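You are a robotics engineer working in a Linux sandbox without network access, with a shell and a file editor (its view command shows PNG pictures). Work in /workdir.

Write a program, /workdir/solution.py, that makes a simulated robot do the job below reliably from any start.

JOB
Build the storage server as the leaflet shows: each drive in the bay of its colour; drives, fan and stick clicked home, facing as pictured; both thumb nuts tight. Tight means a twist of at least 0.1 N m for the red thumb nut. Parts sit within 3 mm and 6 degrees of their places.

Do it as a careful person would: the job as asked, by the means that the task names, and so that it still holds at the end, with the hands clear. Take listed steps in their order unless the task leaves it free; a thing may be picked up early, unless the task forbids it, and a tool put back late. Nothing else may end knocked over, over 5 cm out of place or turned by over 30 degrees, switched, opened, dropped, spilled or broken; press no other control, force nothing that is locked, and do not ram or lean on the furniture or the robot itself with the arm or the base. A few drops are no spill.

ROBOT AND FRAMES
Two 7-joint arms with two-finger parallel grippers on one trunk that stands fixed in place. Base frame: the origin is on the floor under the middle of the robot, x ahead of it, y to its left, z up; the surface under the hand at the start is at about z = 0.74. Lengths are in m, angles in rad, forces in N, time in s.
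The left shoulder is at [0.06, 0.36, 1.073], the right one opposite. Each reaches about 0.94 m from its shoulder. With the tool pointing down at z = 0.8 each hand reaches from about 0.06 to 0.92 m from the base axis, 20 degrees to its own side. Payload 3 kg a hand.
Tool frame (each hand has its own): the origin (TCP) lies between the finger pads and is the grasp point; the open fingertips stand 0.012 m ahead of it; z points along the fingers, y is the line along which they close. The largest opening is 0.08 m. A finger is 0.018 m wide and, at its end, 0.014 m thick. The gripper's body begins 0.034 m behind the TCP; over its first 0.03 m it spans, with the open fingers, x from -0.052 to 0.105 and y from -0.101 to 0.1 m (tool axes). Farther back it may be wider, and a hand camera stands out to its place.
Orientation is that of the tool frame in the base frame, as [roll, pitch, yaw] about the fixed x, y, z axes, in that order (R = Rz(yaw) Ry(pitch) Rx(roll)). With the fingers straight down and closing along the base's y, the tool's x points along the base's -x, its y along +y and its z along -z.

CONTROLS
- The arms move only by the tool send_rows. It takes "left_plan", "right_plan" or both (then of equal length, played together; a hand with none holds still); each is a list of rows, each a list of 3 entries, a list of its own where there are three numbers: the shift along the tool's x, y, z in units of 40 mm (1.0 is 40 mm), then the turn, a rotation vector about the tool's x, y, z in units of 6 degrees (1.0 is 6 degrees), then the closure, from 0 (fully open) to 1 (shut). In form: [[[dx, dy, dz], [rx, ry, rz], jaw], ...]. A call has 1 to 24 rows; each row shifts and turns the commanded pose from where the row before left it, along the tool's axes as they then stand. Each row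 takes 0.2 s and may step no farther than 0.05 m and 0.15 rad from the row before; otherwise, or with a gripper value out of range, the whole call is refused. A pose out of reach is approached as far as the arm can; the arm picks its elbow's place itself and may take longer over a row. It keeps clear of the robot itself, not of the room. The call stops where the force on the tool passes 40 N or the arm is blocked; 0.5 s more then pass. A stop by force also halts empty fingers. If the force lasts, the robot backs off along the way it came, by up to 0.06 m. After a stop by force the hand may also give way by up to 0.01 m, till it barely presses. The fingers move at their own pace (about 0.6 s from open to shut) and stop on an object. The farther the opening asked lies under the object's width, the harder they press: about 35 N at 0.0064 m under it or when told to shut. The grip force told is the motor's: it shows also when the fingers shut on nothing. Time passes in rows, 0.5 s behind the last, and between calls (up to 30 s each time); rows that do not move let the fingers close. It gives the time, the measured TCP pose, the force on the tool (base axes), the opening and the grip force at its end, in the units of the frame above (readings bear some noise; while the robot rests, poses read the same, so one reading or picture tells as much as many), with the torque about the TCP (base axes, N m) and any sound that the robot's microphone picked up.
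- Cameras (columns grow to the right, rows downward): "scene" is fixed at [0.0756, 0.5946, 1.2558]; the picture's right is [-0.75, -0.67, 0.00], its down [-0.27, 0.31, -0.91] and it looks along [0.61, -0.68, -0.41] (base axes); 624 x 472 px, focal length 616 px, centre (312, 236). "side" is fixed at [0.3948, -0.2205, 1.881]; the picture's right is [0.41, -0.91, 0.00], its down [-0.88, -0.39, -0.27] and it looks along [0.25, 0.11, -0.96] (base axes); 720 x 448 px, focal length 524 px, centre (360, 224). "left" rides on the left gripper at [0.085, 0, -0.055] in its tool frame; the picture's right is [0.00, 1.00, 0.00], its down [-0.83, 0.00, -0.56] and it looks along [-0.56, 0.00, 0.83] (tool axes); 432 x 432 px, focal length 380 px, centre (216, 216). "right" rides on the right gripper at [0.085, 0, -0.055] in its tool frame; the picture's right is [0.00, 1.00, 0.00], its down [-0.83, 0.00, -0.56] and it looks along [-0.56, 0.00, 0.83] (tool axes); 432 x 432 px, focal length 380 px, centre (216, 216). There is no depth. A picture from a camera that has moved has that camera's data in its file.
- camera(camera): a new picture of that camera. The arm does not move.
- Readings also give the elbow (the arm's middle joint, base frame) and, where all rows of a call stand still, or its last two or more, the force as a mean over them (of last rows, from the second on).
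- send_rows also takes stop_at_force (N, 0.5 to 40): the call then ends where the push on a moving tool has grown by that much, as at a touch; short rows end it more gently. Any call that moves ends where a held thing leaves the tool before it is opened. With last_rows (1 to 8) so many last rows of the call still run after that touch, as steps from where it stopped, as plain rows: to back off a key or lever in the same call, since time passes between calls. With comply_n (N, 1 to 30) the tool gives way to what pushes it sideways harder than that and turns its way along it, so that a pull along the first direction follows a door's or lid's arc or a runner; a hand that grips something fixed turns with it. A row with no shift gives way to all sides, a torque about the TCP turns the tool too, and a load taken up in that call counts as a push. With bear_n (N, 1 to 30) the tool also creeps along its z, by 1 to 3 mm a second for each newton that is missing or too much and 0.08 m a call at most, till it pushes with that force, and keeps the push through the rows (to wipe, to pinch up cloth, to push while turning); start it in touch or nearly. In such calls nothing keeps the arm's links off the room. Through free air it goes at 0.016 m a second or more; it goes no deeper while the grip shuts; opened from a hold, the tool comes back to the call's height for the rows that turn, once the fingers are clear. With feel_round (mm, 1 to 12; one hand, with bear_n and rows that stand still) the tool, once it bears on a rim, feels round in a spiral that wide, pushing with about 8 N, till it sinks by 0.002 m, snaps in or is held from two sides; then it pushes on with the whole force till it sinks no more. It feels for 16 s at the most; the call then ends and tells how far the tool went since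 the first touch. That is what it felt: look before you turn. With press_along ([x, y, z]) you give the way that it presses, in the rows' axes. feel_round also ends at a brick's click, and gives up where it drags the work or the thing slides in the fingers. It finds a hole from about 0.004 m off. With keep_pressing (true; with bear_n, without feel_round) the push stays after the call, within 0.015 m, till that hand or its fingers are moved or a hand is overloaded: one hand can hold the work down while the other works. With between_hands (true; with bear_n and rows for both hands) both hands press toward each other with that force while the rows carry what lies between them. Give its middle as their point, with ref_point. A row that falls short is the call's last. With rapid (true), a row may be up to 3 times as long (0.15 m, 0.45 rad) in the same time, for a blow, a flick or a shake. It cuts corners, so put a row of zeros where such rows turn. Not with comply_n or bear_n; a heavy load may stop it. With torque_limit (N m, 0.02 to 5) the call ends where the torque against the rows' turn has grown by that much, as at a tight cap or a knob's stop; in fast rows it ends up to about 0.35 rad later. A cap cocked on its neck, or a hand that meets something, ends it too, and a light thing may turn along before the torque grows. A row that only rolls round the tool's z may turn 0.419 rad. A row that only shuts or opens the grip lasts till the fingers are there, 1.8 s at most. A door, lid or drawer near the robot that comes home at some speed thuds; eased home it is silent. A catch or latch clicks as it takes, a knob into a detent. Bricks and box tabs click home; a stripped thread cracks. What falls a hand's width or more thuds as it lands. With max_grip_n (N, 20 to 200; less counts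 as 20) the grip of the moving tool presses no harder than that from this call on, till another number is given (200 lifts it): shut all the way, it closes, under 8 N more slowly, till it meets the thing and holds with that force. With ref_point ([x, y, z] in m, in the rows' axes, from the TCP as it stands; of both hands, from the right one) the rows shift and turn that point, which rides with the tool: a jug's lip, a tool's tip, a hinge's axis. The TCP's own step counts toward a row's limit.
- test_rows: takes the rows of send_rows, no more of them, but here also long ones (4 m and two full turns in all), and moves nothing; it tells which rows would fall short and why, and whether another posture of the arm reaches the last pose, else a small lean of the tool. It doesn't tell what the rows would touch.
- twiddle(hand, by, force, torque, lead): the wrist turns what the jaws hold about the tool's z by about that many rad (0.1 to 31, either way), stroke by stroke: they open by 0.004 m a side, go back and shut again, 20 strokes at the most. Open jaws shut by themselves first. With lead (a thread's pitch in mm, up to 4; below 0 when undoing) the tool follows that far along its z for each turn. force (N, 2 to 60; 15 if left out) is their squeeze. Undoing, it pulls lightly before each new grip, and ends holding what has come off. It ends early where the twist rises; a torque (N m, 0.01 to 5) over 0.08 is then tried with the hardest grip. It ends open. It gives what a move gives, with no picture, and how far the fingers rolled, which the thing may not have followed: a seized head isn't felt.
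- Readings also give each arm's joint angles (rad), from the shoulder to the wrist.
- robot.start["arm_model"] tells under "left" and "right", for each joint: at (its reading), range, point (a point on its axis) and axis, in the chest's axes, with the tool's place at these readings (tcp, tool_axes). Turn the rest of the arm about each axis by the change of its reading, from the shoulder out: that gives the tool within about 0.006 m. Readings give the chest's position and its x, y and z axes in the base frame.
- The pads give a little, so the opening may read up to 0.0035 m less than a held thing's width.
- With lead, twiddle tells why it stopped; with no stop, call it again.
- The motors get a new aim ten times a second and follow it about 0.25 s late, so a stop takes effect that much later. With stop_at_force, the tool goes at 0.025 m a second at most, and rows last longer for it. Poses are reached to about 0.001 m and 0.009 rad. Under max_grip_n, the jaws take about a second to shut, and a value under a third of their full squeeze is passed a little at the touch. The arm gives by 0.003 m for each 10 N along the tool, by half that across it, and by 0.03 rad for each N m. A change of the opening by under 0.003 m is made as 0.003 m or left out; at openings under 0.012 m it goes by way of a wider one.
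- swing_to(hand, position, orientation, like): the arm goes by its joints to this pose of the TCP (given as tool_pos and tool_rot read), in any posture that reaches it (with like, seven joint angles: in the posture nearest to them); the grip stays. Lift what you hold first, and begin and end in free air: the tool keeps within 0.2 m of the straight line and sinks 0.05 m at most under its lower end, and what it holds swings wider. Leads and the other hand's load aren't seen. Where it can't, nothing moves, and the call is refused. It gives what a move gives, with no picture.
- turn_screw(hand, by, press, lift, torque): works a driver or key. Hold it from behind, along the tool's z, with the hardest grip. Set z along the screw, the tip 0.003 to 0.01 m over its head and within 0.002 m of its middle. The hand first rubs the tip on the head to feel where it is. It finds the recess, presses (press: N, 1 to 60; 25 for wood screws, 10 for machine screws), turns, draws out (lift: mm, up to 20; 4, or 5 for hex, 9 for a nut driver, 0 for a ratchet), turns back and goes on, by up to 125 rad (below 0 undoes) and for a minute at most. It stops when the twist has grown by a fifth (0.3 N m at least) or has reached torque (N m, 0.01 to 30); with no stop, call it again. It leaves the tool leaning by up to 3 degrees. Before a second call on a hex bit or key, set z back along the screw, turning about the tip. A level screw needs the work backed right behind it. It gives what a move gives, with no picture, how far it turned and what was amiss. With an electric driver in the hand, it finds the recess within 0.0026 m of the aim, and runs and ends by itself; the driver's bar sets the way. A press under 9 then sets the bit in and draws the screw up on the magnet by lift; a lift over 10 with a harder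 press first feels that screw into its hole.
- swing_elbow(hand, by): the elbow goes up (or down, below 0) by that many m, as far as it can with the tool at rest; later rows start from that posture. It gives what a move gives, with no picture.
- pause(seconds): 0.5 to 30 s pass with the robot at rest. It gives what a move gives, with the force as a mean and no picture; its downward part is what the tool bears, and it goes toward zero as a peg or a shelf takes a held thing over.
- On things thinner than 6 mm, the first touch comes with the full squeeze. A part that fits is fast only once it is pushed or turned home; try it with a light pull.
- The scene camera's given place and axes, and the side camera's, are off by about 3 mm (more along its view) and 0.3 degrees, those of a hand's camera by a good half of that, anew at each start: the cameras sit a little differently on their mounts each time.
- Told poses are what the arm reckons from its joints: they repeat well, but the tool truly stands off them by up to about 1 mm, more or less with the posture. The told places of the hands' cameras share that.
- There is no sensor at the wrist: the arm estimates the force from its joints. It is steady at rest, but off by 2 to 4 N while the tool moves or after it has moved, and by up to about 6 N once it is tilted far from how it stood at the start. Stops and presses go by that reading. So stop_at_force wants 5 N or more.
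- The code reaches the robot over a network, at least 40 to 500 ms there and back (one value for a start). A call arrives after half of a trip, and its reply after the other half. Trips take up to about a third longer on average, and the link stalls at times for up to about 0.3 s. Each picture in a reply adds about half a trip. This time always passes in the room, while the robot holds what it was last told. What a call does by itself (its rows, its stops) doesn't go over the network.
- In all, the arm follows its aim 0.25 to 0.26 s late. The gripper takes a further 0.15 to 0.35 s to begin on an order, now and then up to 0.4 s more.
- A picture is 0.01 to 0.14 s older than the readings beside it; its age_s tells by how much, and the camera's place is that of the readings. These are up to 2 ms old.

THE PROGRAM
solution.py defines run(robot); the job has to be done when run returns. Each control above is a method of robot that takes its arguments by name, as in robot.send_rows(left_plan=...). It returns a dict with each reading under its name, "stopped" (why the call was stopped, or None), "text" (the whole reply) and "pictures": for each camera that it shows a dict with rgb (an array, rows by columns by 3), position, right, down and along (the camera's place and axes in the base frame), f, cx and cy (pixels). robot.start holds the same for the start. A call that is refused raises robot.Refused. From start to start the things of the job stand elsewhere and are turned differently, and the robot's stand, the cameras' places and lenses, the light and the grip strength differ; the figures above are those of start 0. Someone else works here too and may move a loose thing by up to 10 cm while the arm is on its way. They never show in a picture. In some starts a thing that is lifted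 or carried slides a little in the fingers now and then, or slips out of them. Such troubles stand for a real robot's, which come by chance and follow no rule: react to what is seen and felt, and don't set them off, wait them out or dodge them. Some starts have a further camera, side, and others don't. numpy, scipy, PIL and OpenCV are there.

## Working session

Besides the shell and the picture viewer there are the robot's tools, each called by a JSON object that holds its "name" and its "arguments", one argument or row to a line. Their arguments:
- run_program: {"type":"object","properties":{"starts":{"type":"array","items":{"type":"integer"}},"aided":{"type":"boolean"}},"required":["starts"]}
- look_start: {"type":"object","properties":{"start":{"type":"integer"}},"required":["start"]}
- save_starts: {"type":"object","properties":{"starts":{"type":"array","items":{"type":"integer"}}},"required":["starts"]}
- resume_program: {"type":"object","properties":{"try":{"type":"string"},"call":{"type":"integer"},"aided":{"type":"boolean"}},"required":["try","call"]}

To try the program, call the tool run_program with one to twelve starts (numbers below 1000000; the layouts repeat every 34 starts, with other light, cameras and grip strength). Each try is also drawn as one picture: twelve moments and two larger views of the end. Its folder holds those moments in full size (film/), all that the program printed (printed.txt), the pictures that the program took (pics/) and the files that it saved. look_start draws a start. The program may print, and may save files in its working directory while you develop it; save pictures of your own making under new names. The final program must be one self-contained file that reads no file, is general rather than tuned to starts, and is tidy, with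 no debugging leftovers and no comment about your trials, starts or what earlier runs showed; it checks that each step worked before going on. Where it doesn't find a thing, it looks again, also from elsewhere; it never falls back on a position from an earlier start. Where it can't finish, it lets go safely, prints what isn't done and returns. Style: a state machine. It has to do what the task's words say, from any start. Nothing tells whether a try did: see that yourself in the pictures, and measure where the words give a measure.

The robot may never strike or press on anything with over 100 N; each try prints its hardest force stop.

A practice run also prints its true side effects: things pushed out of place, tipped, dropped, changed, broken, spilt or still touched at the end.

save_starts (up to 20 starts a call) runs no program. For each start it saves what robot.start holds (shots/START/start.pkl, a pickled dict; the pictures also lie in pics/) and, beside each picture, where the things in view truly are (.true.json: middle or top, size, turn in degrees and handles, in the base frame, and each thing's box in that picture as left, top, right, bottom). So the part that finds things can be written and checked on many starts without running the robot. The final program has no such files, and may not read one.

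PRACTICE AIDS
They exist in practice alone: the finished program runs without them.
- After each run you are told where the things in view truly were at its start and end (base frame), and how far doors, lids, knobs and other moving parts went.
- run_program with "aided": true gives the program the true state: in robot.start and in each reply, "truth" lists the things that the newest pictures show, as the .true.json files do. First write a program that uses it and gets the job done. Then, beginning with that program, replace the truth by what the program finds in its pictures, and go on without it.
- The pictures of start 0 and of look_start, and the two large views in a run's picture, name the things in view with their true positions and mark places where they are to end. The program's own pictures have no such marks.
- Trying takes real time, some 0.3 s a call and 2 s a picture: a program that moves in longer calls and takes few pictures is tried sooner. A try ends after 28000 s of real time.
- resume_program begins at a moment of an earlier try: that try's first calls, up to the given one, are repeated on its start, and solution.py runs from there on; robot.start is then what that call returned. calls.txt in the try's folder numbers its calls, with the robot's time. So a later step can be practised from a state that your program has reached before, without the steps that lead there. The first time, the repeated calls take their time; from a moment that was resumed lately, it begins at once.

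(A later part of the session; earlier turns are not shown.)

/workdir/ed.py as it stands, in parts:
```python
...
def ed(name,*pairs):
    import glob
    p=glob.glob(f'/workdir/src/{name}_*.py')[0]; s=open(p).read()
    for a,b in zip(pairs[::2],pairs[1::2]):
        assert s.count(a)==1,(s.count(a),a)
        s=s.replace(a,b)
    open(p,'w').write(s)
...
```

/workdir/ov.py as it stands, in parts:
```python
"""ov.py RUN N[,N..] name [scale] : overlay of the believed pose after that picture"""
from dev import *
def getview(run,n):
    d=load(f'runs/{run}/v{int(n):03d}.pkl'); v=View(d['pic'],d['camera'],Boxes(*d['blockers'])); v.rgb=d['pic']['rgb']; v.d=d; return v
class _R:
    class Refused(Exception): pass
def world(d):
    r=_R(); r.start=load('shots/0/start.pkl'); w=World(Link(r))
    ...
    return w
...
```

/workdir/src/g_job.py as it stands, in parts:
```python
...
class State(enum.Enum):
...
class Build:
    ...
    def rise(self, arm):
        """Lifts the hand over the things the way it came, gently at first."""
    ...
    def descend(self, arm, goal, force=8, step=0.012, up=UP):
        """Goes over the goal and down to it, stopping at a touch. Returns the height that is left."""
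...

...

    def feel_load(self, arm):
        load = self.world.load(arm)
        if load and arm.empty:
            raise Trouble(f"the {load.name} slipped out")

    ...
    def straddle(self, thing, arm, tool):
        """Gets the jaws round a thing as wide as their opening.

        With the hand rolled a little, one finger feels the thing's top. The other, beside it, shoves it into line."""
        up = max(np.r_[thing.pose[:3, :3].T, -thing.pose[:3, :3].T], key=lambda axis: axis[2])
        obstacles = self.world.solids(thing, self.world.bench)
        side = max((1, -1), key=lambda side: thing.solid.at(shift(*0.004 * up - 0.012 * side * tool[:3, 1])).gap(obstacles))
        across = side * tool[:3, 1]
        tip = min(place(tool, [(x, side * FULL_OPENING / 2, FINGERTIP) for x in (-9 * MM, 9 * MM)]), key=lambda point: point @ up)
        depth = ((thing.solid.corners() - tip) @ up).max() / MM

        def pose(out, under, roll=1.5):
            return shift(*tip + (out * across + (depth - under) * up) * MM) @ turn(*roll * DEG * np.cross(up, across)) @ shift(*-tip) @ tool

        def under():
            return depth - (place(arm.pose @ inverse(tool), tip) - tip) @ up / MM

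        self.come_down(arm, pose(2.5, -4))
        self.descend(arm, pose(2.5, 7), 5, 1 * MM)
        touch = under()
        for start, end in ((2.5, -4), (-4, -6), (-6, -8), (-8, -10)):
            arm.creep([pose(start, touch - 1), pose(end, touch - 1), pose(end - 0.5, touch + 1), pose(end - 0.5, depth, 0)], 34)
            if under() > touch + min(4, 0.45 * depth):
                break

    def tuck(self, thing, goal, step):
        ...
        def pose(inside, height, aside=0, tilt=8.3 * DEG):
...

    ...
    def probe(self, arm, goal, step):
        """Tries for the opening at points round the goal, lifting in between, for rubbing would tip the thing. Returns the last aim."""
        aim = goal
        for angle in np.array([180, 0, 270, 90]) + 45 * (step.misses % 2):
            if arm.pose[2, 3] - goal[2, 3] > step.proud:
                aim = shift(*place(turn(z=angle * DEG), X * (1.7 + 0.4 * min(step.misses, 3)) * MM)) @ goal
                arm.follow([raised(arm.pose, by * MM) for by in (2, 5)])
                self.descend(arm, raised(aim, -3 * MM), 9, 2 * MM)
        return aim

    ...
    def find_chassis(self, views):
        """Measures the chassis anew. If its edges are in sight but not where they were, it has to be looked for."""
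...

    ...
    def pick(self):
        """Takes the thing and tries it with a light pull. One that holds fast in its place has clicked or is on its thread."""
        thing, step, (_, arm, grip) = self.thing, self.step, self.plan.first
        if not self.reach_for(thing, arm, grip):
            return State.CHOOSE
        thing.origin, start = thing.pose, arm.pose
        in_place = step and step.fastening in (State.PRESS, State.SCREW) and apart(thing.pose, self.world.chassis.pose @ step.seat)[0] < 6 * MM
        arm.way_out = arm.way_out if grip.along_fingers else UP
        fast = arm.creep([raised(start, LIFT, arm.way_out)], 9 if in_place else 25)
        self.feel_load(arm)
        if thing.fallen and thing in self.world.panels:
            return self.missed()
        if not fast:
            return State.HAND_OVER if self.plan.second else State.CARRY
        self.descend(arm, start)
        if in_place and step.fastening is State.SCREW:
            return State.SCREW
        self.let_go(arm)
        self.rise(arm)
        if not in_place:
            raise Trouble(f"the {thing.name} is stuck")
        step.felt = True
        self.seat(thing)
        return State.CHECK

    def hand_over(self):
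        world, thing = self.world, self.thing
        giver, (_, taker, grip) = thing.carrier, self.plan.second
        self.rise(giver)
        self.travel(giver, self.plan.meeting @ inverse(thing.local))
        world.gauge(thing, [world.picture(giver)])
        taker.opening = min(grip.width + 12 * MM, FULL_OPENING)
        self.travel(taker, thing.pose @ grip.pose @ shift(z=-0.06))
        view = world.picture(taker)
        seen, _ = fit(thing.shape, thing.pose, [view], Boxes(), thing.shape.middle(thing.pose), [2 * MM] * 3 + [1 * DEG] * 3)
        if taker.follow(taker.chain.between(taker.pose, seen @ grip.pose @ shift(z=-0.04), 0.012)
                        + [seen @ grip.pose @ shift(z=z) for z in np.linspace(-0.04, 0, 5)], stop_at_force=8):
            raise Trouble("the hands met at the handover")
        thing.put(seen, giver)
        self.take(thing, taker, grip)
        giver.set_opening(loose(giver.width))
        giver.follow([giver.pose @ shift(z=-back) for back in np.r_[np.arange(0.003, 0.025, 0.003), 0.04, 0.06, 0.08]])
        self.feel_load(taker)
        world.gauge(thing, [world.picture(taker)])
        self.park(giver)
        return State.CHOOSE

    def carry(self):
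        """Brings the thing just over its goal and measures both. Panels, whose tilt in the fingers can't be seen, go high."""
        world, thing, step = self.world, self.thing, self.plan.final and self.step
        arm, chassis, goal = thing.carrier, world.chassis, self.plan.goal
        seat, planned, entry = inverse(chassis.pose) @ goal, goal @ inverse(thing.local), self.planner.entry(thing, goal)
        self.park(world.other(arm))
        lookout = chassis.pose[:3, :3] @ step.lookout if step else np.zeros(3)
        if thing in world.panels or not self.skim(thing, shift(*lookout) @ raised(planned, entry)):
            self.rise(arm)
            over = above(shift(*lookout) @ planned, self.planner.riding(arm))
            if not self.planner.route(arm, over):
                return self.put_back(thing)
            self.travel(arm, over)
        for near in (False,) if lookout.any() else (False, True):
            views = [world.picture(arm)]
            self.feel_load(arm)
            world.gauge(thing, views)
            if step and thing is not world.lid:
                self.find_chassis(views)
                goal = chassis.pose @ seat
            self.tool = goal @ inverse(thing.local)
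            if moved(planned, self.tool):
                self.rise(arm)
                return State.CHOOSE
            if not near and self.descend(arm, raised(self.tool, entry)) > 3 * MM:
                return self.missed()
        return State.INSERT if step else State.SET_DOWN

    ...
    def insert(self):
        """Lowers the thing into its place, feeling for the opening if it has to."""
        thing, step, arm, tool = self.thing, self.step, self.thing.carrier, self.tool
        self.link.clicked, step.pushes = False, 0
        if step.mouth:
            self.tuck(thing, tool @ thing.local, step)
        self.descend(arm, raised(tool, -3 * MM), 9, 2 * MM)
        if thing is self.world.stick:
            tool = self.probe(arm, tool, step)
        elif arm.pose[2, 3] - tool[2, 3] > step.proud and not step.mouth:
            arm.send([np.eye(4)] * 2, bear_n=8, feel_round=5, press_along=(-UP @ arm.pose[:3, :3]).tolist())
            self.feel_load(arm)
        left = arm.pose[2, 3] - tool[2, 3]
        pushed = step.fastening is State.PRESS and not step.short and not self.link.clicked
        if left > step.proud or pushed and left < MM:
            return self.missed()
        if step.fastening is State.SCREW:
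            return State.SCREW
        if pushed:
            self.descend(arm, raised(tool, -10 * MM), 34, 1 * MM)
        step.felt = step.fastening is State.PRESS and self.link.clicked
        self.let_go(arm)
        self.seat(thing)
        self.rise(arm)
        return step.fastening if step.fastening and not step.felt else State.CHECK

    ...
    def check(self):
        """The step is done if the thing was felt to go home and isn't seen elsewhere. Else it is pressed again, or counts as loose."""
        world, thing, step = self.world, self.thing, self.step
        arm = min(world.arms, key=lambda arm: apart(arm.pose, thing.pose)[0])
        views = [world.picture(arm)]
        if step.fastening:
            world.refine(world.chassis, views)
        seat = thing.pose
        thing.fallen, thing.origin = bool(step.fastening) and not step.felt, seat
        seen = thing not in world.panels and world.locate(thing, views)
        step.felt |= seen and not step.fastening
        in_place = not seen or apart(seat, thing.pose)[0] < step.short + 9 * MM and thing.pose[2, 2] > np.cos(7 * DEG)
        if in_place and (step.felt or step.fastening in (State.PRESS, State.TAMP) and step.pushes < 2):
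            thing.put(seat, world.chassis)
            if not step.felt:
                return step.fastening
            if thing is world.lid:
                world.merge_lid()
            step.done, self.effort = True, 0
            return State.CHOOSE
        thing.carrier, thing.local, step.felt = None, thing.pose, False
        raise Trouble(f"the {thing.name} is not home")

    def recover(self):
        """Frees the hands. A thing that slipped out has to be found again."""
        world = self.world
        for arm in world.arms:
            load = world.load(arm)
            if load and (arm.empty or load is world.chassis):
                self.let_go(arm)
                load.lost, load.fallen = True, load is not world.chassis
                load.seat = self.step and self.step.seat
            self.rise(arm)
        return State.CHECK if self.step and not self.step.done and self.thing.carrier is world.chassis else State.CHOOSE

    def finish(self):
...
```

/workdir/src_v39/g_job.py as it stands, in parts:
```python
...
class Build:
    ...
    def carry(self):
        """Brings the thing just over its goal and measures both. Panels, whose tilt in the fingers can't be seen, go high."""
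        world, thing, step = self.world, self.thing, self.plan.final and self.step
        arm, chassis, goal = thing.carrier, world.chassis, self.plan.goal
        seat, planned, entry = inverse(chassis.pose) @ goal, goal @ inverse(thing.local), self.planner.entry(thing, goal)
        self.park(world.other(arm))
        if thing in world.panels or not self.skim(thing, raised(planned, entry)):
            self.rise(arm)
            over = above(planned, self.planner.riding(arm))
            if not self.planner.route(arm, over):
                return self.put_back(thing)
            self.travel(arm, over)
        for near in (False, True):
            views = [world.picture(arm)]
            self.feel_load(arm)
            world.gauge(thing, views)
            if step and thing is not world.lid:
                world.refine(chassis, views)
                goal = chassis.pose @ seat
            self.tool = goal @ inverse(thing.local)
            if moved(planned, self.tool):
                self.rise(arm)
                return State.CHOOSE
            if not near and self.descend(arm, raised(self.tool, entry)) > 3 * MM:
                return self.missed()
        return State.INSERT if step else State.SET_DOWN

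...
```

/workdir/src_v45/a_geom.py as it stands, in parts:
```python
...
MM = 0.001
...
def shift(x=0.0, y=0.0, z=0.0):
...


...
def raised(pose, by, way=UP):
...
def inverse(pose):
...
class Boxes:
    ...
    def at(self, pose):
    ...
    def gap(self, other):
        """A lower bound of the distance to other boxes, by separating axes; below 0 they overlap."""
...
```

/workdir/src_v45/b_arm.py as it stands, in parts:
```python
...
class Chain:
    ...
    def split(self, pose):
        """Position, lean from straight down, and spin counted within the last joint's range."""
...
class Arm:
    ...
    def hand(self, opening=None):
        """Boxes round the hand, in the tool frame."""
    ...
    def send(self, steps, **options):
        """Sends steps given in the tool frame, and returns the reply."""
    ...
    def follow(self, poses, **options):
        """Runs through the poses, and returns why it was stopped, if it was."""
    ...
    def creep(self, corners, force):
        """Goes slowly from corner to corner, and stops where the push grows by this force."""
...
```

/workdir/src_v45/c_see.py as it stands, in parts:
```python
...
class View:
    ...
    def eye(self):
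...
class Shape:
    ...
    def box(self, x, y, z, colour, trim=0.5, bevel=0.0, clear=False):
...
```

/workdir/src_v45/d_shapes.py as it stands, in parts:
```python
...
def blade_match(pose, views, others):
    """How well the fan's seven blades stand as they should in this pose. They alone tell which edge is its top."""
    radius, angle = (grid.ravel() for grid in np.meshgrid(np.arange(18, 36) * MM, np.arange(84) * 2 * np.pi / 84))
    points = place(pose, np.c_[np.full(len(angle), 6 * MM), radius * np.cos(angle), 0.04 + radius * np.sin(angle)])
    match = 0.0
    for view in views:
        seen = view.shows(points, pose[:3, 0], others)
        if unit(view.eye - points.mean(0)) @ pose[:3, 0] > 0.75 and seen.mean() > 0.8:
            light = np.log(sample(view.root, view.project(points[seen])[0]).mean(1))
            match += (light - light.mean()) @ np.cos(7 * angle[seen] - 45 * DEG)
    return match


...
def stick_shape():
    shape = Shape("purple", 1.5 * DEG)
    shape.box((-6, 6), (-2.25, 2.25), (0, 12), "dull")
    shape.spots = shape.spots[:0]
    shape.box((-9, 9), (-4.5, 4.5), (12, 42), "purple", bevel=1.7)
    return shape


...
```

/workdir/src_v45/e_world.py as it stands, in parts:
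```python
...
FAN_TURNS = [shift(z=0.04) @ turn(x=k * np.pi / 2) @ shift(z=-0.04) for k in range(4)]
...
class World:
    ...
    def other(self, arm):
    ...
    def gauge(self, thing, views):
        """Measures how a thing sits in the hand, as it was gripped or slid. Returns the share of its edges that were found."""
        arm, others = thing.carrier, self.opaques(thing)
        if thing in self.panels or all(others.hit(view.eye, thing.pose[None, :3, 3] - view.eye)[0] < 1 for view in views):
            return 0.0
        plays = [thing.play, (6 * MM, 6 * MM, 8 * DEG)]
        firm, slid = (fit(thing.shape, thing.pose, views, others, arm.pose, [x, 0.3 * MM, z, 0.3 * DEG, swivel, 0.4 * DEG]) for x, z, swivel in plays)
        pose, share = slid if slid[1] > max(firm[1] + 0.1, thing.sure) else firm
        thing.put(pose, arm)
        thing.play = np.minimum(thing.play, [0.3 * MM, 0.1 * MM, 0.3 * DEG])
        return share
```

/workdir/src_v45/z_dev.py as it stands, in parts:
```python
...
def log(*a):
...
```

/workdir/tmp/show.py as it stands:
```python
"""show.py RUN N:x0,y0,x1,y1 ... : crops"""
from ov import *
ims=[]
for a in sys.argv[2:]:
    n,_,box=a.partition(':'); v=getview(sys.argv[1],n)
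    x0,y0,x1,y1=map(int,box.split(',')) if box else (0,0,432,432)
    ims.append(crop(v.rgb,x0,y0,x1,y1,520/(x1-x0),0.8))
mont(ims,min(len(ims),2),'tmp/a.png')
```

```bash
cd /workdir; grep -n "" runs/053_start1131/log.txt | sed -n '/PICK fan/,$p' | cut -c1-210 | head -70
```

```text
259:PICK fan
260:   #150 t461 r 20  p[ 451.9 -500.6  379.9] F[1.1 0.1 0.6] gap73.9/0 
261:   #151 t464 r swing_to {'position': [0.4519, -0.5006, 1.1199], 'orientation': [3.14, -0.004, -3.14], 'like': [-0.3447267613318922, -0.4338069885850593, -3.3061709728387335e-05, 2.3875592796278937, 0.000109
262:   #152 t469 l 23  p[845.2 326.2 188.8] F[-2.3  1.   2.7] gap79.9/0 
263:   #153 picture left
264:      locate fan True [0.87] (870.3,352.8,12.6 h42.7 l87.8) d[-0.1  0.   1.1][ 0.1 -0.8 -0.4] 0.1s
265:   #154 t475 l 13 {'stop_at_force': 10} p[844.5 323.   65.1] F[-0.9 -0.7  3.2] gap79.9/0 
266:   #155 picture left
267:      locate fan True [0.85] (870.0,352.7,12.6 h45.2 l87.3) d[-0.1  0.1  0.3][-0.   0.5  0.1] 0.1s
268:   #156 t478 l 4 {'stop_at_force': 8} p[843.  324.6  45. ] F[-0.5  0.5  1.1] gap79.9/0 
269:   #157 t481 l 15 {'stop_at_force': 5} p[841.8 325.8  37.7] F[-2.5  1.   1.8] gap79.9/0 stopped in row 14 (left hand): the force on the tool changed by as much as was asked; the commanded pose now lies on t
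270:   #158 t485 l 18 {'stop_at_force': 34} p[849.9 320.2  35.9] F[-6.  -1.4 19.4] gap79.9/0 
271:   #159 t489 l 17 {'stop_at_force': 34} p[853.8 319.5  36.2] F[-12.1   0.   34.3] gap79.9/0 
272:   #160 t493 l 18 {'stop_at_force': 34} p[844.6 319.   15. ] F[ 2.2  0.5 18.5] gap80.1/1 
273:   #161 t495 l 2  p[844.2 319.2  14.8] F[ 5.8  0.9 16. ] gap80.1/27 
274:   #162 t497 l 8 {'stop_at_force': 25} p[841.  321.9  15.5] F[8.8 4.4 0.2] gap80.1/27 
275:HAND_OVER fan
276:   #163 t500 l 14  p[840.1 318.  189.9] F[-1.4 -0.7 -0.6] gap80.1/27 
277:   #164 t505 l 22  p[681.3   5.1 293.6] F[-1.7  1.8 -1.9] gap80.1/27 
278:   #165 picture left
279:      gauge fan 0.49  (680.8,36.5,261.6 h90.9 l45.4) d[-0.   0.  -2.1][-0.2 -0.1  0.6] 0.0s
280:   #166 t510 r 17  p[680.2 -53.4 351.7] F[ 0.  -1.2 -1.1] gap37.0/0 
281:   #167 picture right
282:   #168 t513 r 7 {'stop_at_force': 8} p[682.1 -14.8 306.6] F[ 1.2 -2.4  0.5] gap37.0/0 
283:   #169 t515 r 2  p[682.2 -14.8 306.5] F[ 0.9 -1.2  1.1] gap25.1/27 
284:   #170 t516 l 2  p[681.2   4.3 292.4] F[-0.5  1.6  2.2] gap80.1/0 
285:   #171 t519 l 11  p[676.9  23.6 311. ] F[-1.   1.3 -1.1] gap80.1/0 stopped in row 11 (left hand): the force on the tool passed its limit at 44 N (the readings are from after the stop); the commanded pose i
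286:   #172 picture right
287:      gauge fan 0.77  (677.3,49.4,273.7 h90.7 l50.0) d[ 0.2  1.9 -0.2][ 0.3 -0.2 -0.4] 0.0s
288:TROUBLE the left hand did not arrive: no free way
289:RECOVER fan
290:CHOOSE 
291:   plan fan relay right cost0.00 tool(678.8,-3.4,318.2 h-179.7 l49.8) goal(633.3,388.4,40.0 h0.0 l90.0) via (696.5,29.4,260.1 h-0.1 l48.6) tool(679.9,20.8,305.3 h71.0 l48.2) 4.0s
292:HAND_OVER fan
293:TROUBLE the right hand did not arrive: no free way
294:RECOVER fan
295:CHOOSE 
296:   plan fan relay right cost0.00 tool(678.8,-3.4,318.2 h-179.7 l49.8) goal(633.3,388.4,40.0 h0.0 l90.0) via (696.5,29.4,260.1 h-0.1 l48.6) tool(679.9,20.8,305.3 h71.0 l48.2) 3.9s
297:HAND_OVER fan
298:TROUBLE the right hand did not arrive: no free way
299:RECOVER fan
300:CHOOSE 
301:   plan fan relay right cost0.00 tool(678.8,-3.4,318.2 h-179.7 l49.8) goal(633.3,388.4,40.0 h0.0 l90.0) via (696.5,29.4,260.1 h-0.1 l48.6) tool(679.9,20.8,305.3 h71.0 l48.2) 3.7s
302:HAND_OVER fan
303:TROUBLE the right hand did not arrive: no free way
304:RECOVER fan
305:CHOOSE 
306:   plan fan relay right cost0.00 tool(678.8,-3.4,318.2 h-179.7 l49.8) goal(633.3,388.4,40.0 h0.0 l90.0) via (696.5,29.4,260.1 h-0.1 l48.6) tool(679.9,20.8,305.3 h71.0 l48.2) 3.6s
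307:HAND_OVER fan
308:TROUBLE the right hand did not arrive: no free way
309:RECOVER fan
310:CHOOSE 
311:   plan fan relay right cost0.00 tool(678.8,-3.4,318.2 h-179.7 l49.8) goal(633.3,388.4,40.0 h0.0 l90.0) via (696.5,29.4,260.1 h-0.1 l48.6) tool(679.9,20.8,305.3 h71.0 l48.2) 4.0s
312:HAND_OVER fan
313:TROUBLE the right hand did not arrive: no free way
314:RECOVER fan
315:CHOOSE 
316:   plan fan relay right cost0.00 tool(678.8,-3.4,318.2 h-179.7 l49.8) goal(633.3,388.4,40.0 h0.0 l90.0) via (696.5,29.4,260.1 h-0.1 l48.6) tool(679.9,20.8,305.3 h71.0 l48.2) 3.6s
317:HAND_OVER fan
318:TROUBLE the right hand did not arrive: no free way
319:RECOVER fan
320:CHOOSE 
321:   plan fan relay right cost0.00 tool(678.8,-3.4,318.2 h-179.7 l49.8) goal(633.3,388.4,40.0 h0.0 l90.0) via (696.5,29.4,260.1 h-0.1 l48.6) tool(679.9,20.8,305.3 h71.0 l48.2) 3.6s
322:HAND_OVER fan
323:TROUBLE the right hand did not arrive: no free way
324:RECOVER fan
325:CHOOSE 
326:   plan fan relay right cost0.00 tool(678.8,-3.4,318.2 h-179.7 l49.8) goal(633.3,388.4,40.0 h0.0 l90.0) via (696.5,29.4,260.1 h-0.1 l48.6) tool(679.9,20.8,305.3 h71.0 l48.2) 4.0s
327:HAND_OVER fan
328:TROUBLE the right hand did not arrive: no free way
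```

```bash
cd /workdir; PYTHONPATH=$PYTHONPATH:. python tmp/show.py 053_start1131 155 165 167 172; grep -h -A8 "^PICK fan" runs/05[23]*/log.txt | grep -c "34}"; for f in runs/05[23]*/log.txt; do awk '/^PICK fan/{p=1} /^HAND_OVER|^CARRY/{p=0} p&&/stop_at_force.: (34|5)\}/{printf "%s ", $0}' $f | grep -o "p\[[^]]*\] F\[[^]]*\]" | awk -v f=$f 'BEGIN{printf "%s: ", substr(f,6,13)} {printf "%s | ", $0} END{print ""}'; done | cut -c1-230
```

```text
0
052_start1102: p[829.  155.4  37.6] F[ 0.3 -0.8  2.1] | p[826.9 148.5  24.4] F[ 0.9 -1.1  1.9] | 
052_start1106: p[ 623.7 -125.6   36.4] F[-0.2 -1.2  1.6] | p[ 619.2 -130.    24.9] F[-1.7 -1.4  6. ] | 
052_start1111: p[620.3 273.7  38.6] F[ 0.3 -0.7  1.3] | p[626.2 273.4  25.7] F[-0.1 -1.9  0.9] | 
052_start1113: p[645.8 -59.5  36.3] F[-0.8 -0.9  0.4] | p[650.3 -65.6  26.1] F[ 1.  -0.2  4.9] | 
052_start1114: p[689.  382.1  38.2] F[-1.2  1.3  0.3] | p[684.7 387.1  25.5] F[-1.1  2.   4.6] | 
052_start1116: p[814.7  85.8  39.2] F[2.  0.9 2. ] | p[808.8  85.   28.2] F[0.3 1.4 4. ] | 
052_start1119: p[659.8 263.5  39.3] F[-0.1 -0.2  2.1] | p[652.6 263.6  27.7] F[ 0.4 -1.1  5.5] | 
052_start1120: p[640.6 304.4  35.8] F[-1.6  1.   0.6] | p[641.8 309.9  24.2] F[-0.5  1.3  1.8] | 
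052_start1121: p[813.9 249.6  38.9] F[-0.1  2.1  0.6] | p[813.6 243.   30.1] F[ 0.9 -0.9  6.3] | 
052_start1122: p[702.6 294.9  35.7] F[-1.  -0.3  2.8] | p[708.1 298.3  25. ] F[-1.2 -1.5  4.3] | 
052_start1123: p[865.3 241.9  40.8] F[2.3 0.3 2.6] | p[871.  243.4  33.1] F[-0.6 -1.2 10.3] | 
052_start1124: p[ 583.3 -111.3   36.2] F[0.8 0.  0.6] | p[ 577.4 -108.3   27.2] F[-1.9 -0.3  8.6] | 
053_start1125: p[841.1 205.   37.5] F[-0.9 -3.   1.5] | p[846.5 204.3  28.4] F[ 0.  -1.2  2.4] | 
053_start1126: p[836.7  26.   38.3] F[-2.   1.4 -0.4] | p[842.   28.7  27.1] F[-1.   0.9 -0.3] | 
053_start1127: p[858.2 234.2  40.7] F[ 0.3 -0.3  1.7] | p[852.1 237.3  30.9] F[-1.7  1.3  3.2] | 
053_start1128: p[789.6 385.5  37.9] F[0.5 0.9 1.3] | p[787.  389.8  37.4] F[-3.8  1.3 16.5] | p[781.7 390.6  16.9] F[1.2 1.1 1.2] | 
053_start1129: p[841.6 340.9  35.1] F[-0.6  2.2 -1.2] | p[842.  348.1  24.9] F[1.1 2.3 4.5] | 
053_start1130: p[853.7 192.9  38. ] F[ 0.2 -0.2  0.2] | p[852.4 185.7  29.2] F[ 2.7 -1.2  5.1] | 
053_start1131: p[841.8 325.8  37.7] F[-2.5  1.   1.8] | p[849.9 320.2  35.9] F[-6.  -1.4 19.4] | p[853.8 319.5  36.2] F[-12.1   0.   34.3] | p[844.6 319.   15. ] F[ 2.2  0.5 18.5] | 
053_start1132: p[885.2 349.3  37.7] F[ 0.7 -1.9  0.7] | p[886.  356.2  27.5] F[-2.1  0.2  5. ] | 
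053_start1133: p[801.2 355.2  37.8] F[-1.3 -0.9  1.3] | p[805.8 350.7  25.8] F[-2.   0.8  2.1] | 
053_start1134: p[584.  380.9  37.4] F[-0.4  1.7  1.2] | p[576.9 385.5  25.9] F[-1.2  0.1  1.4] | 
053_start1135: p[635.3 340.   36.3] F[-1.5  0.   1.1] | p[630.  344.3  24.3] F[-1.3  0.8  3.9] | 
053_start1137: p[579.6 -16.2  36.7] F[ 1.5 -0.2  0.8] | p[576.8 -14.8  35.2] F[ 3.2 -3.5 17.8] | p[574.4 -13.5  36.4] F[ 3.9  1.9 -0.6] | p[573.2 -14.3  35.6] F[ 3.6 -3.  21.6] | p[569.3 -13.   36.8] F[3.  1.7 1.7] | p[571.2 -14.6
```

View /workdir/tmp/a.png

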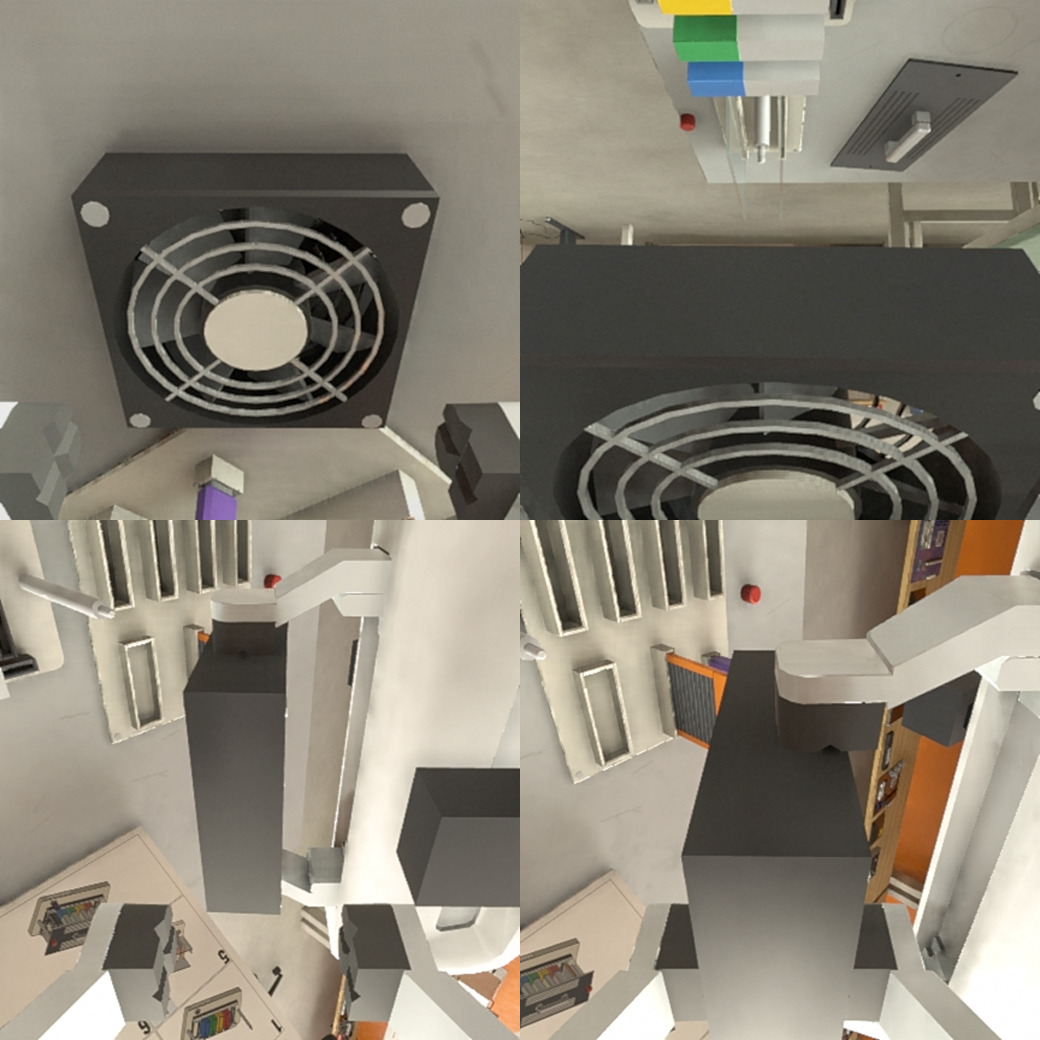

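```bash
cd /workdir; python - <<'EOF'
import glob,re
for f in sorted(glob.glob('runs/0[45]*/log.txt'))[-75:]:
    st='';out=[]
    for l in open(f):
        if l[0].isupper():
            st=l.strip()
            if st=='PRESS boot stick': out.append('PRESS')
        if st in('INSERT boot stick','PRESS boot stick') and re.search(r"stop_at_force': (34|40|9)\}",l):
            m=re.search(r"': (\d+)\} p\[(.*?)\] F\[(.*?)\] gap(\S+)",l)
            out.append(f"{m[1]}:z{m[2].split()[2]}"+(f" F{m[3].split()[2]}" if m[1]!='9' else '')+(' stop' if 'stopped' in l and m[1]!='9' else '')+(' SNAP' if 'snap' in l else ''))
    if out and len(out)<14: print(f[5:18],' | '.join(out))
EOF
```

```text
041_start1093 9:z70.6 | 34:z59.5 F24.8 SNAP
045_start1093 9:z68.6 | 34:z62.8 F17.7 SNAP
046_start1099 9:z67.7 | 34:z62.6 F17.4 SNAP
046_start1100 9:z68. | 34:z63.2 F16.7 SNAP
046_start1101 9:z69. | 34:z64.1 F14.6 SNAP
046_start1103 9:z67.8 | 34:z62.4 F14.7 SNAP
046_start1105 9:z69.1 | 34:z62.7 F16.7 SNAP
046_start1107 9:z68.9 | 34:z64.2 F13.9 SNAP
046_start1109 9:z70.9 | 34:z65.8 F22.6 | PRESS | 34:z88.4 F30.3 | 34:z88.3 F32.1 | 40:z84.7 F1.5 stop SNAP
048_start1102 9:z72.5
048_start1108 9:z68.4 | 34:z63.5 F17.6 SNAP
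048_start1110 9:z69.2 | 34:z62.4 F18.6 SNAP
048_start1112 9:z68.1 | 34:z62.8 F20.4 SNAP
048_start1114 9:z71.3 | 9:z71.3 | 9:z70.7 | 9:z69.4 | 34:z67.6 F25. | PRESS | 34:z81.3 F21.1 | 34:z81.3 F21.5 | 40:z83.2 F4.1 stop
048_start1115 9:z68.6 | 34:z64.3 F19.1 | PRESS
048_start1116 9:z71.2 | 34:z62.3 F22.8 SNAP
048_start1117 9:z68.9 | 34:z66.6 F22.5 | PRESS | 34:z89.3 F2.9 stop | 40:z84.7 F33. SNAP
048_start1118 9:z68.3 | 34:z63.4 F15.7 SNAP
052_start1106 9:z67.8 | 34:z63.4 F19. SNAP
052_start1111 9:z69.8 | 34:z64.6 F18.8 | PRESS | 34:z89.9 F29.8 | 34:z89.9 F29.8 | 40:z85.8 F2.7 stop SNAP
052_start1113 9:z72. | 9:z72.3 | 9:z69.2 | 34:z64.8 F18.8 | PRESS | 34:z87.6 F27.5 | 34:z87.6 F29.4 | 40:z85.4 F0.4 stop SNAP
052_start1114 9:z69.9 | 34:z67.9 F23.8 | PRESS | 34:z87. F1. stop | 40:z87. F30.4
052_start1116 9:z68.2 | 34:z63.1 F12.8 SNAP
052_start1119 9:z69.9 | 34:z66.1 F17.4 | PRESS | 34:z85.2 F25.3 SNAP | 34:z85.1 F26.6
052_start1120 9:z67.6 | 34:z61.9 F11.5 SNAP
052_start1121 9:z69.1 | 34:z63.5 F14.8 SNAP
052_start1122 9:z70.8 | 34:z70.6 F26.8 | PRESS | 34:z89.4 F29.4 | 34:z89.3 F29.4 | 40:z84.6 F0.6 stop SNAP
052_start1123 9:z71.4 | 9:z70.7 | 34:z66.3 F19.4 | PRESS | 34:z89.3 F27.5 | 34:z89.3 F29.2 | 40:z85.2 F3.5 stop SNAP
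052_start1124 9:z68.7 | 34:z62.9 F16.7 SNAP
053_start1125 9:z71.8 | 34:z72.3 F26.8 | PRESS | 34:z72.6 F6.2 | 34:z72.6 F7.2 | 40:z72.2 F13.5 | PRESS | 34:z72.7 F4.6 | 34:z72. F5.8 | 40:z71.5 F10.3
053_start1126 9:z68.5 | 34:z63.2 F15.1 SNAP
053_start1127 9:z69.5 | 9:z69.7 | 9:z73.4 | 9:z73.1 | 9:z70.5 | 9:z69.7 | 34:z67.5 F20.7 | PRESS | 34:z85.1 F25.8 SNAP
053_start1128 9:z68.4 | 34:z64.1 F13.1 SNAP
053_start1129 9:z67.1 | 34:z62.2 F16.9 SNAP
053_start1130 9:z72.1 | 9:z68.1 | 34:z62.9 F19.1 SNAP
053_start1133 9:z68.4 | 34:z63.2 F16.5 SNAP
053_start1134 9:z72. | 9:z73. | 9:z68.3 | 34:z64.9 F19.2 | PRESS | 34:z84.7 F24.9 SNAP | 34:z84.7 F26.8
053_start1135 9:z69.9 | 34:z63.8 F20. SNAP
```

```bash
cd /workdir; cat ed.py; python - <<'EOF'
from ed import *
ed('d','''    shape.box((-6, 6), (-2.25, 2.25), (0, 12), "dull")
    shape.spots = shape.spots[:0]
    shape.box((-9, 9), (-4.5, 4.5), (12, 42), "purple", bevel=1.7)''','''    shape.box((-6.15, 6.15), (-1.9, 1.9), (0, 12), "dull")
    shape.spots = shape.spots[:0]
    shape.box((-9.24, 9.24), (-4.62, 4.62), (11.8, 42), "purple", bevel=2.07)''',
'''> 0.75 and seen.mean() > 0.8:''','''> 0.7 and seen.mean() > 0.6:''')
ed('e','firm[1] + 0.1, thing.sure','firm[1] + 0.07, thing.sure')
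ed('g','''        for near in (False,) if lookout.any() else (False, True):''','''        for near in (False, True):''',
'''            if step and thing is not world.lid:
                self.find_chassis(views)''','''            if step and thing is not world.lid and not (near and lookout.any()):
                self.find_chassis(views)''',
'''            arm.creep([pose(start, touch - 1), pose(end, touch - 1), pose(end - 0.5, touch + 1), pose(end - 0.5, depth, 0)], 34)
            if under() > touch + min(4, 0.45 * depth):
                break
''','''            path = [pose(start, touch - 1), pose(end, touch - 1), pose(end - 0.5, touch + 1), pose(end - 0.5, depth, 0)]
            stopped = arm.creep(path, 34)
            if under() > touch + min(4, 0.45 * depth):
                break
            if not stopped:
                arm.send([inverse(path[-1]) @ path[-2]])
''',
'''        giver.follow([giver.pose @ shift(z=-back) for back in np.r_[np.arange(0.003, 0.025, 0.003), 0.04, 0.06, 0.08]])
''','''        self.withdraw(giver)
''',
'''    def feel_load(self, arm):''','''    def withdraw(self, arm):
        """Draws a hand back along its fingers until it is clear of what the other one holds, slowly while it may rub."""
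        load = self.world.load(self.world.other(arm))
        for _ in range(3):
            if load and arm.hand().at(arm.pose).gap(load.solid) < 15 * MM:
                arm.follow([arm.pose @ shift(z=-back * MM) for back in (*range(3, 40, 3), 50, 65, 80)])

    def feel_load(self, arm):''',
'''                load.seat = self.step and self.step.seat
            self.rise(arm)
''','''                load.seat = self.step and self.step.seat
            self.withdraw(arm)
            self.rise(arm)
''',
'''        thing.carrier, thing.local, step.felt = None, thing.pose, False
''','''        unclicked = FAN_TURNS[1] if in_place and thing is world.fan else np.eye(4)
        thing.carrier, thing.local, step.felt = None, thing.pose @ unclicked, False
''',
'''                self.descend(arm, raised(aim, -3 * MM), 9, 2 * MM)
        return aim''','''                self.descend(arm, raised(aim, -3 * MM), 9, 1.2 * MM)
        return aim''',
'''        self.descend(arm, raised(tool, -3 * MM), 9, 2 * MM)
        if thing is self.world.stick:''','''        self.descend(arm, raised(tool, -3 * MM), 9, (1.2 if thing is self.world.stick else 2) * MM)
        if thing is self.world.stick:''')
EOF
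grep -n "def check" -A26 src/g_job.py
```

```text
"""tiny exact-replace helper"""
def ed(name,*pairs):
    import glob
    p=glob.glob(f'/workdir/src/{name}_*.py')[0]; s=open(p).read()
    for a,b in zip(pairs[::2],pairs[1::2]):
        assert s.count(a)==1,(s.count(a),a)
        s=s.replace(a,b)
    open(p,'w').write(s)
def cut(name,start,end,new):
    import glob
    p=glob.glob(f'/workdir/src/{name}_*.py')[0]; s=open(p).read()
    assert s.count(start)==1,(s.count(start),start)
    i=s.index(start); j=s.index(end,i+len(start)) if end else len(s)
    open(p,'w').write(s[:i]+new+s[j:])
559:    def check(self):
560-        """The step is done if the thing was felt to go home and isn't seen elsewhere. Else it is pressed again, or counts as loose."""
561-        world, thing, step = self.world, self.thing, self.step
562-        arm = min(world.arms, key=lambda arm: apart(arm.pose, thing.pose)[0])
563-        views = [world.picture(arm)]
564-        if step.fastening:
565-            world.refine(world.chassis, views)
566-        seat = thing.pose
567-        thing.fallen, thing.origin = bool(step.fastening) and not step.felt, seat
568-        seen = thing not in world.panels and world.locate(thing, views)
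569-        step.felt |= seen and not step.fastening
570-        in_place = not seen or apart(seat, thing.pose)[0] < step.short + 9 * MM and thing.pose[2, 2] > np.cos(7 * DEG)
571-        if in_place and (step.felt or step.fastening in (State.PRESS, State.TAMP) and step.pushes < 2):
572-            thing.put(seat, world.chassis)
573-            if not step.felt:
574-                return step.fastening
575-            if thing is world.lid:
576-                world.merge_lid()
577-            step.done, self.effort = True, 0
578-            return State.CHOOSE
579-        unclicked = FAN_TURNS[1] if in_place and thing is world.fan else np.eye(4)
580-        thing.carrier, thing.local, step.felt = None, thing.pose @ unclicked, False
581-        raise Trouble(f"the {thing.name} is not home")
582-
583-    def recover(self):
584-        """Frees the hands. A thing that slipped out has to be found again."""
585-        world = self.world
```

```bash
cd /workdir; python - <<'EOF'
from ed import *
ed('g','''        unclicked = FAN_TURNS[1] if in_place and thing is world.fan else np.eye(4)
        thing.carrier, thing.local, step.felt = None, thing.pose @ unclicked, False
''','''        thing.carrier, thing.local, step.felt = None, thing.pose, False
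''',
'''        """Takes the thing and tries it with a light pull. One that holds fast in its place has clicked or is on its thread."""
''','''        """Takes the thing and tries it with a light pull. One that holds fast in its place has clicked or is on its thread.

        A fan that was pressed all the way down and still comes out has the wrong edge on top."""
''',
'''        if not fast:
            return State.HAND_OVER''','''        if not fast and in_place and step.pushes and thing is self.world.fan:
            thing.local = thing.local @ FAN_TURNS[1]
            return State.CHOOSE
        if not fast:
            return State.HAND_OVER''')
EOF
cat h8.py; cat h6.py; cat mk.py; ls runs/053_start1132/s*.pkl runs/053_start1131/s*.pkl runs/053_start1137/s*.pkl runs/053_start1125/s*.pkl | tr '\n' ' '
```

```text
_ls = leaflet_steps
def leaflet_steps(world): s = _ls(world); return s[:4] + s[5:6] + s[-1:]
Planner.stranded = lambda self, server: []
_i0 = Build.insert
def _ins(self):
    if self.thing is not self.world.stick: return _i0(self)
    arm, tool, th = self.thing.carrier, self.tool, self.thing
    for x, y in [(0, 0), (1, 0), (-1, 0), (0, 1), (0, -1), (0, 0), (1.7, 0), (-1.7, 0), (0, 1.7), (0, -1.7), (0, 0), (2.5, 0), (-2.5, 0), (0, 2.5), (0, -2.5), (0, 0)]:
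        aim = shift(x * MM, y * MM) @ tool
        left = self.descend(arm, raised(aim, -3 * MM), 9, 2 * MM) - 3 * MM
        err = (arm.pose - tool)[:2, 3] / MM
        arm.follow([raised(arm.pose, 5 * MM), raised(arm.pose, 12 * MM - left)])
        extra = ''
        if (x, y) == (0, 0):
            v = self.world.picture(arm)
            p, s = fit(th.shape, th.pose, [v], Boxes(), arm.pose, [3 * MM, 0.3 * MM, 1 * MM, 0.3 * DEG, 6 * DEG, 0.4 * DEG]); extra = _d(th.pose, p)
        log('PROBE', x, y, 'left %.1f' % (left / MM), err, extra, 'CLICK' if self.link.clicked else '')
        if self.link.clicked: break
    return State.DONE
Build.insert = _ins

import zlib
ODDS = dict(drive=0.35, filter=0.8, fan=0.4, panel=0.0, lid=0.15, nut=0.5, stick=0.75)
_rng = [None]; _due = [None]; _had = set()
_pk = Build.pick
def _pick(self):
    if _rng[0] is None: _rng[0] = np.random.default_rng(zlib.crc32(np.asarray(self.link.robot.start['left_tool_pos']).tobytes()) + 1)
    r = _pk(self); th = self.thing; _due[0] = None
    if th.carrier is not None and self.plan.final and not self.plan.first.grip.snug and id(th) not in _had:
        _had.add(id(th))
        if _rng[0].random() < ODDS[th.name.split()[-1]] and not th.fallen: _due[0] = (self.link.readings['t'] + _rng[0].uniform(1, 9), th)
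    return r
Build.pick = _pick
_ins = Build.insert
def _insert(self):
    _due[0] = None; return _ins(self)
Build.insert = _insert
_ch = Build.choose
def _choose(self):
    w = self.world
    if self.effort > 55 and not any(map(w.load, w.arms)):
        bad = [t for t in w.parts if t.carrier is None and (t.lost or t.fallen) and t in w.things and id(t) not in _gone]
        for t in bad[:1]:
            log('GAVEUP', t.name, t.lost, _p(t.pose)); _gone.add(id(t)); self.effort = 0
            st = next(s for s in self.steps if t in s.things and not s.done); st.done = True
            if len(st.things) > 1:
                for s in self.steps:
                    if t in s.things: s.things = [x for x in s.things if x is not t] or s.things
            if t.lost: t.put(shift(3, 0, 0))
    return _ch(self)
_gone = set()
Build.choose = _choose
_send = Arm.send
def _snd(self, steps, **o):
    due = _due[0]
    if due and due[1].carrier is self:
        k = max(int((due[0] - self.link.readings['t']) / 0.2), 0)
        if k < len(steps):
            _due[0] = None; op = self.opening
            if k: _send(self, steps[:k], **o)
            log('DROP', due[1].name, _p(due[1].pose))
            self.opening = min(self.width + 0.008, 0.08); _send(self, steps[k:k + 2] + [np.eye(4)] * 6)
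            self.opening = op; r = dict(_send(self, [np.eye(4)] * 3)); r['stopped'] = 'it slipped'
            return r
    return _send(self, steps, **o)
Arm.send = _snd
"""mk.py [final] [stop=EXPR] [resume=DIR:N] [hook=FILE]"""
import sys,glob,pickle
a=dict(x.split('=',1) if '=' in x else (x,1) for x in sys.argv[1:])
src=''.join(open(f).read() for f in sorted(glob.glob('/workdir/src/[a-y]_*.py')))
if 'final' not in a:
    src+=open('/workdir/src/z_dev.py').read()
    src+=f"STOP = {'lambda b, s: '+a['stop'] if 'stop' in a else None}\n"
    src+=f"CAP = {a.get('cap',800)}\n"
    r=None
    if 'resume' in a:
        d,n=a['resume'].split(':'); r=pickle.load(open(f'/workdir/runs/{d}/s{int(n):03d}.pkl','rb')); r['n']=int(n)
        r=pickle.dumps(r)
    src+=f"RESUME = {r!r}\n"
    if 'hook' in a: src+=open(a['hook']).read()
compile(src,'s','exec'); open('/workdir/solution.py','w').write(src); print(len(src.split('\n')),'lines')
runs/053_start1125/s013.pkl runs/053_start1125/s032.pkl runs/053_start1125/s042.pkl runs/053_start1125/s059.pkl runs/053_start1125/s078.pkl runs/053_start1125/s100.pkl runs/053_start1125/s111.pkl runs/053_start1125/s122.pkl runs/053_start1125/s142.pkl runs/053_start1125/s160.pkl runs/053_start1125/s181.pkl runs/053_start1125/s190.pkl runs/053_start1125/s218.pkl runs/053_start1125/s229.pkl runs/053_start1125/s242.pkl runs/053_start1125/s268.pkl runs/053_start1125/s292.pkl runs/053_start1125/s316.pkl runs/053_start1125/s335.pkl runs/053_start1125/s354.pkl runs/053_start1125/s374.pkl runs/053_start1125/s406.pkl runs/053_start1125/s421.pkl runs/053_start1125/s430.pkl runs/053_start1125/s444.pkl runs/053_start1125/s454.pkl runs/053_start1125/s460.pkl runs/053_start1125/s471.pkl runs/053_start1125/s473.pkl runs/053_start1125/s483.pkl runs/053_start1125/s497.pkl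 runs/053_start1125/s505.pkl runs/053_start1125/s516.pkl runs/053_start1125/s526.pkl runs/053_start1131/s013.pkl runs/053_start1131/s033.pkl runs/053_start1131/s044.pkl runs/053_start1131/s063.pkl runs/053_start1131/s080.pkl runs/053_start1131/s098.pkl runs/053_start1131/s108.pkl runs/053_start1131/s120.pkl runs/053_start1131/s140.pkl runs/053_start1131/s149.pkl runs/053_start1131/s172.pkl runs/053_start1132/s013.pkl runs/053_start1132/s029.pkl runs/053_start1132/s040.pkl runs/053_start1132/s060.pkl runs/053_start1132/s083.pkl runs/053_start1132/s108.pkl runs/053_start1132/s126.pkl runs/053_start1132/s149.pkl runs/053_start1132/s158.pkl runs/053_start1132/s192.pkl runs/053_start1132/s228.pkl runs/053_start1132/s264.pkl runs/053_start1132/s300.pkl runs/053_start1132/s336.pkl runs/053_start1132/s372.pkl runs/053_start1137/s013.pkl runs/053_start1137/s026.pkl runs/053_start1137/s047.pkl runs/053_start1137/s058.pkl runs/053_start1137/s069.pkl runs/053_start1137/s074.pkl runs/053_start1137/s093.pkl runs/053_start1137/s105.pkl runs/053_start1137/s116.pkl runs/053_start1137/s135.pkl runs/053_start1137/s154.pkl runs/053_start1137/s172.pkl runs/053_start1137/s190.pkl runs/053_start1137/s217.pkl runs/053_start1137/s242.pkl runs/053_start1137/s265.pkl runs/053_start1137/s289.pkl runs/053_start1137/s308.pkl runs/053_start1137/s323.pkl runs/053_start1137/s341.pkl runs/053_start1137/s362.pkl runs/053_start1137/s384.pkl runs/053_start1137/s397.pkl runs/053_start1137/s401.pkl runs/053_start1137/s414.pkl runs/053_start1137/s427.pkl runs/053_start1137/s431.pkl runs/053_start1137/s435.pkl runs/053_start1137/s439.pkl runs/053_start1137/s445.pkl runs/053_start1137/s449.pkl runs/053_start1137/s453.pkl runs/053_start1137/s456.pkl 
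```

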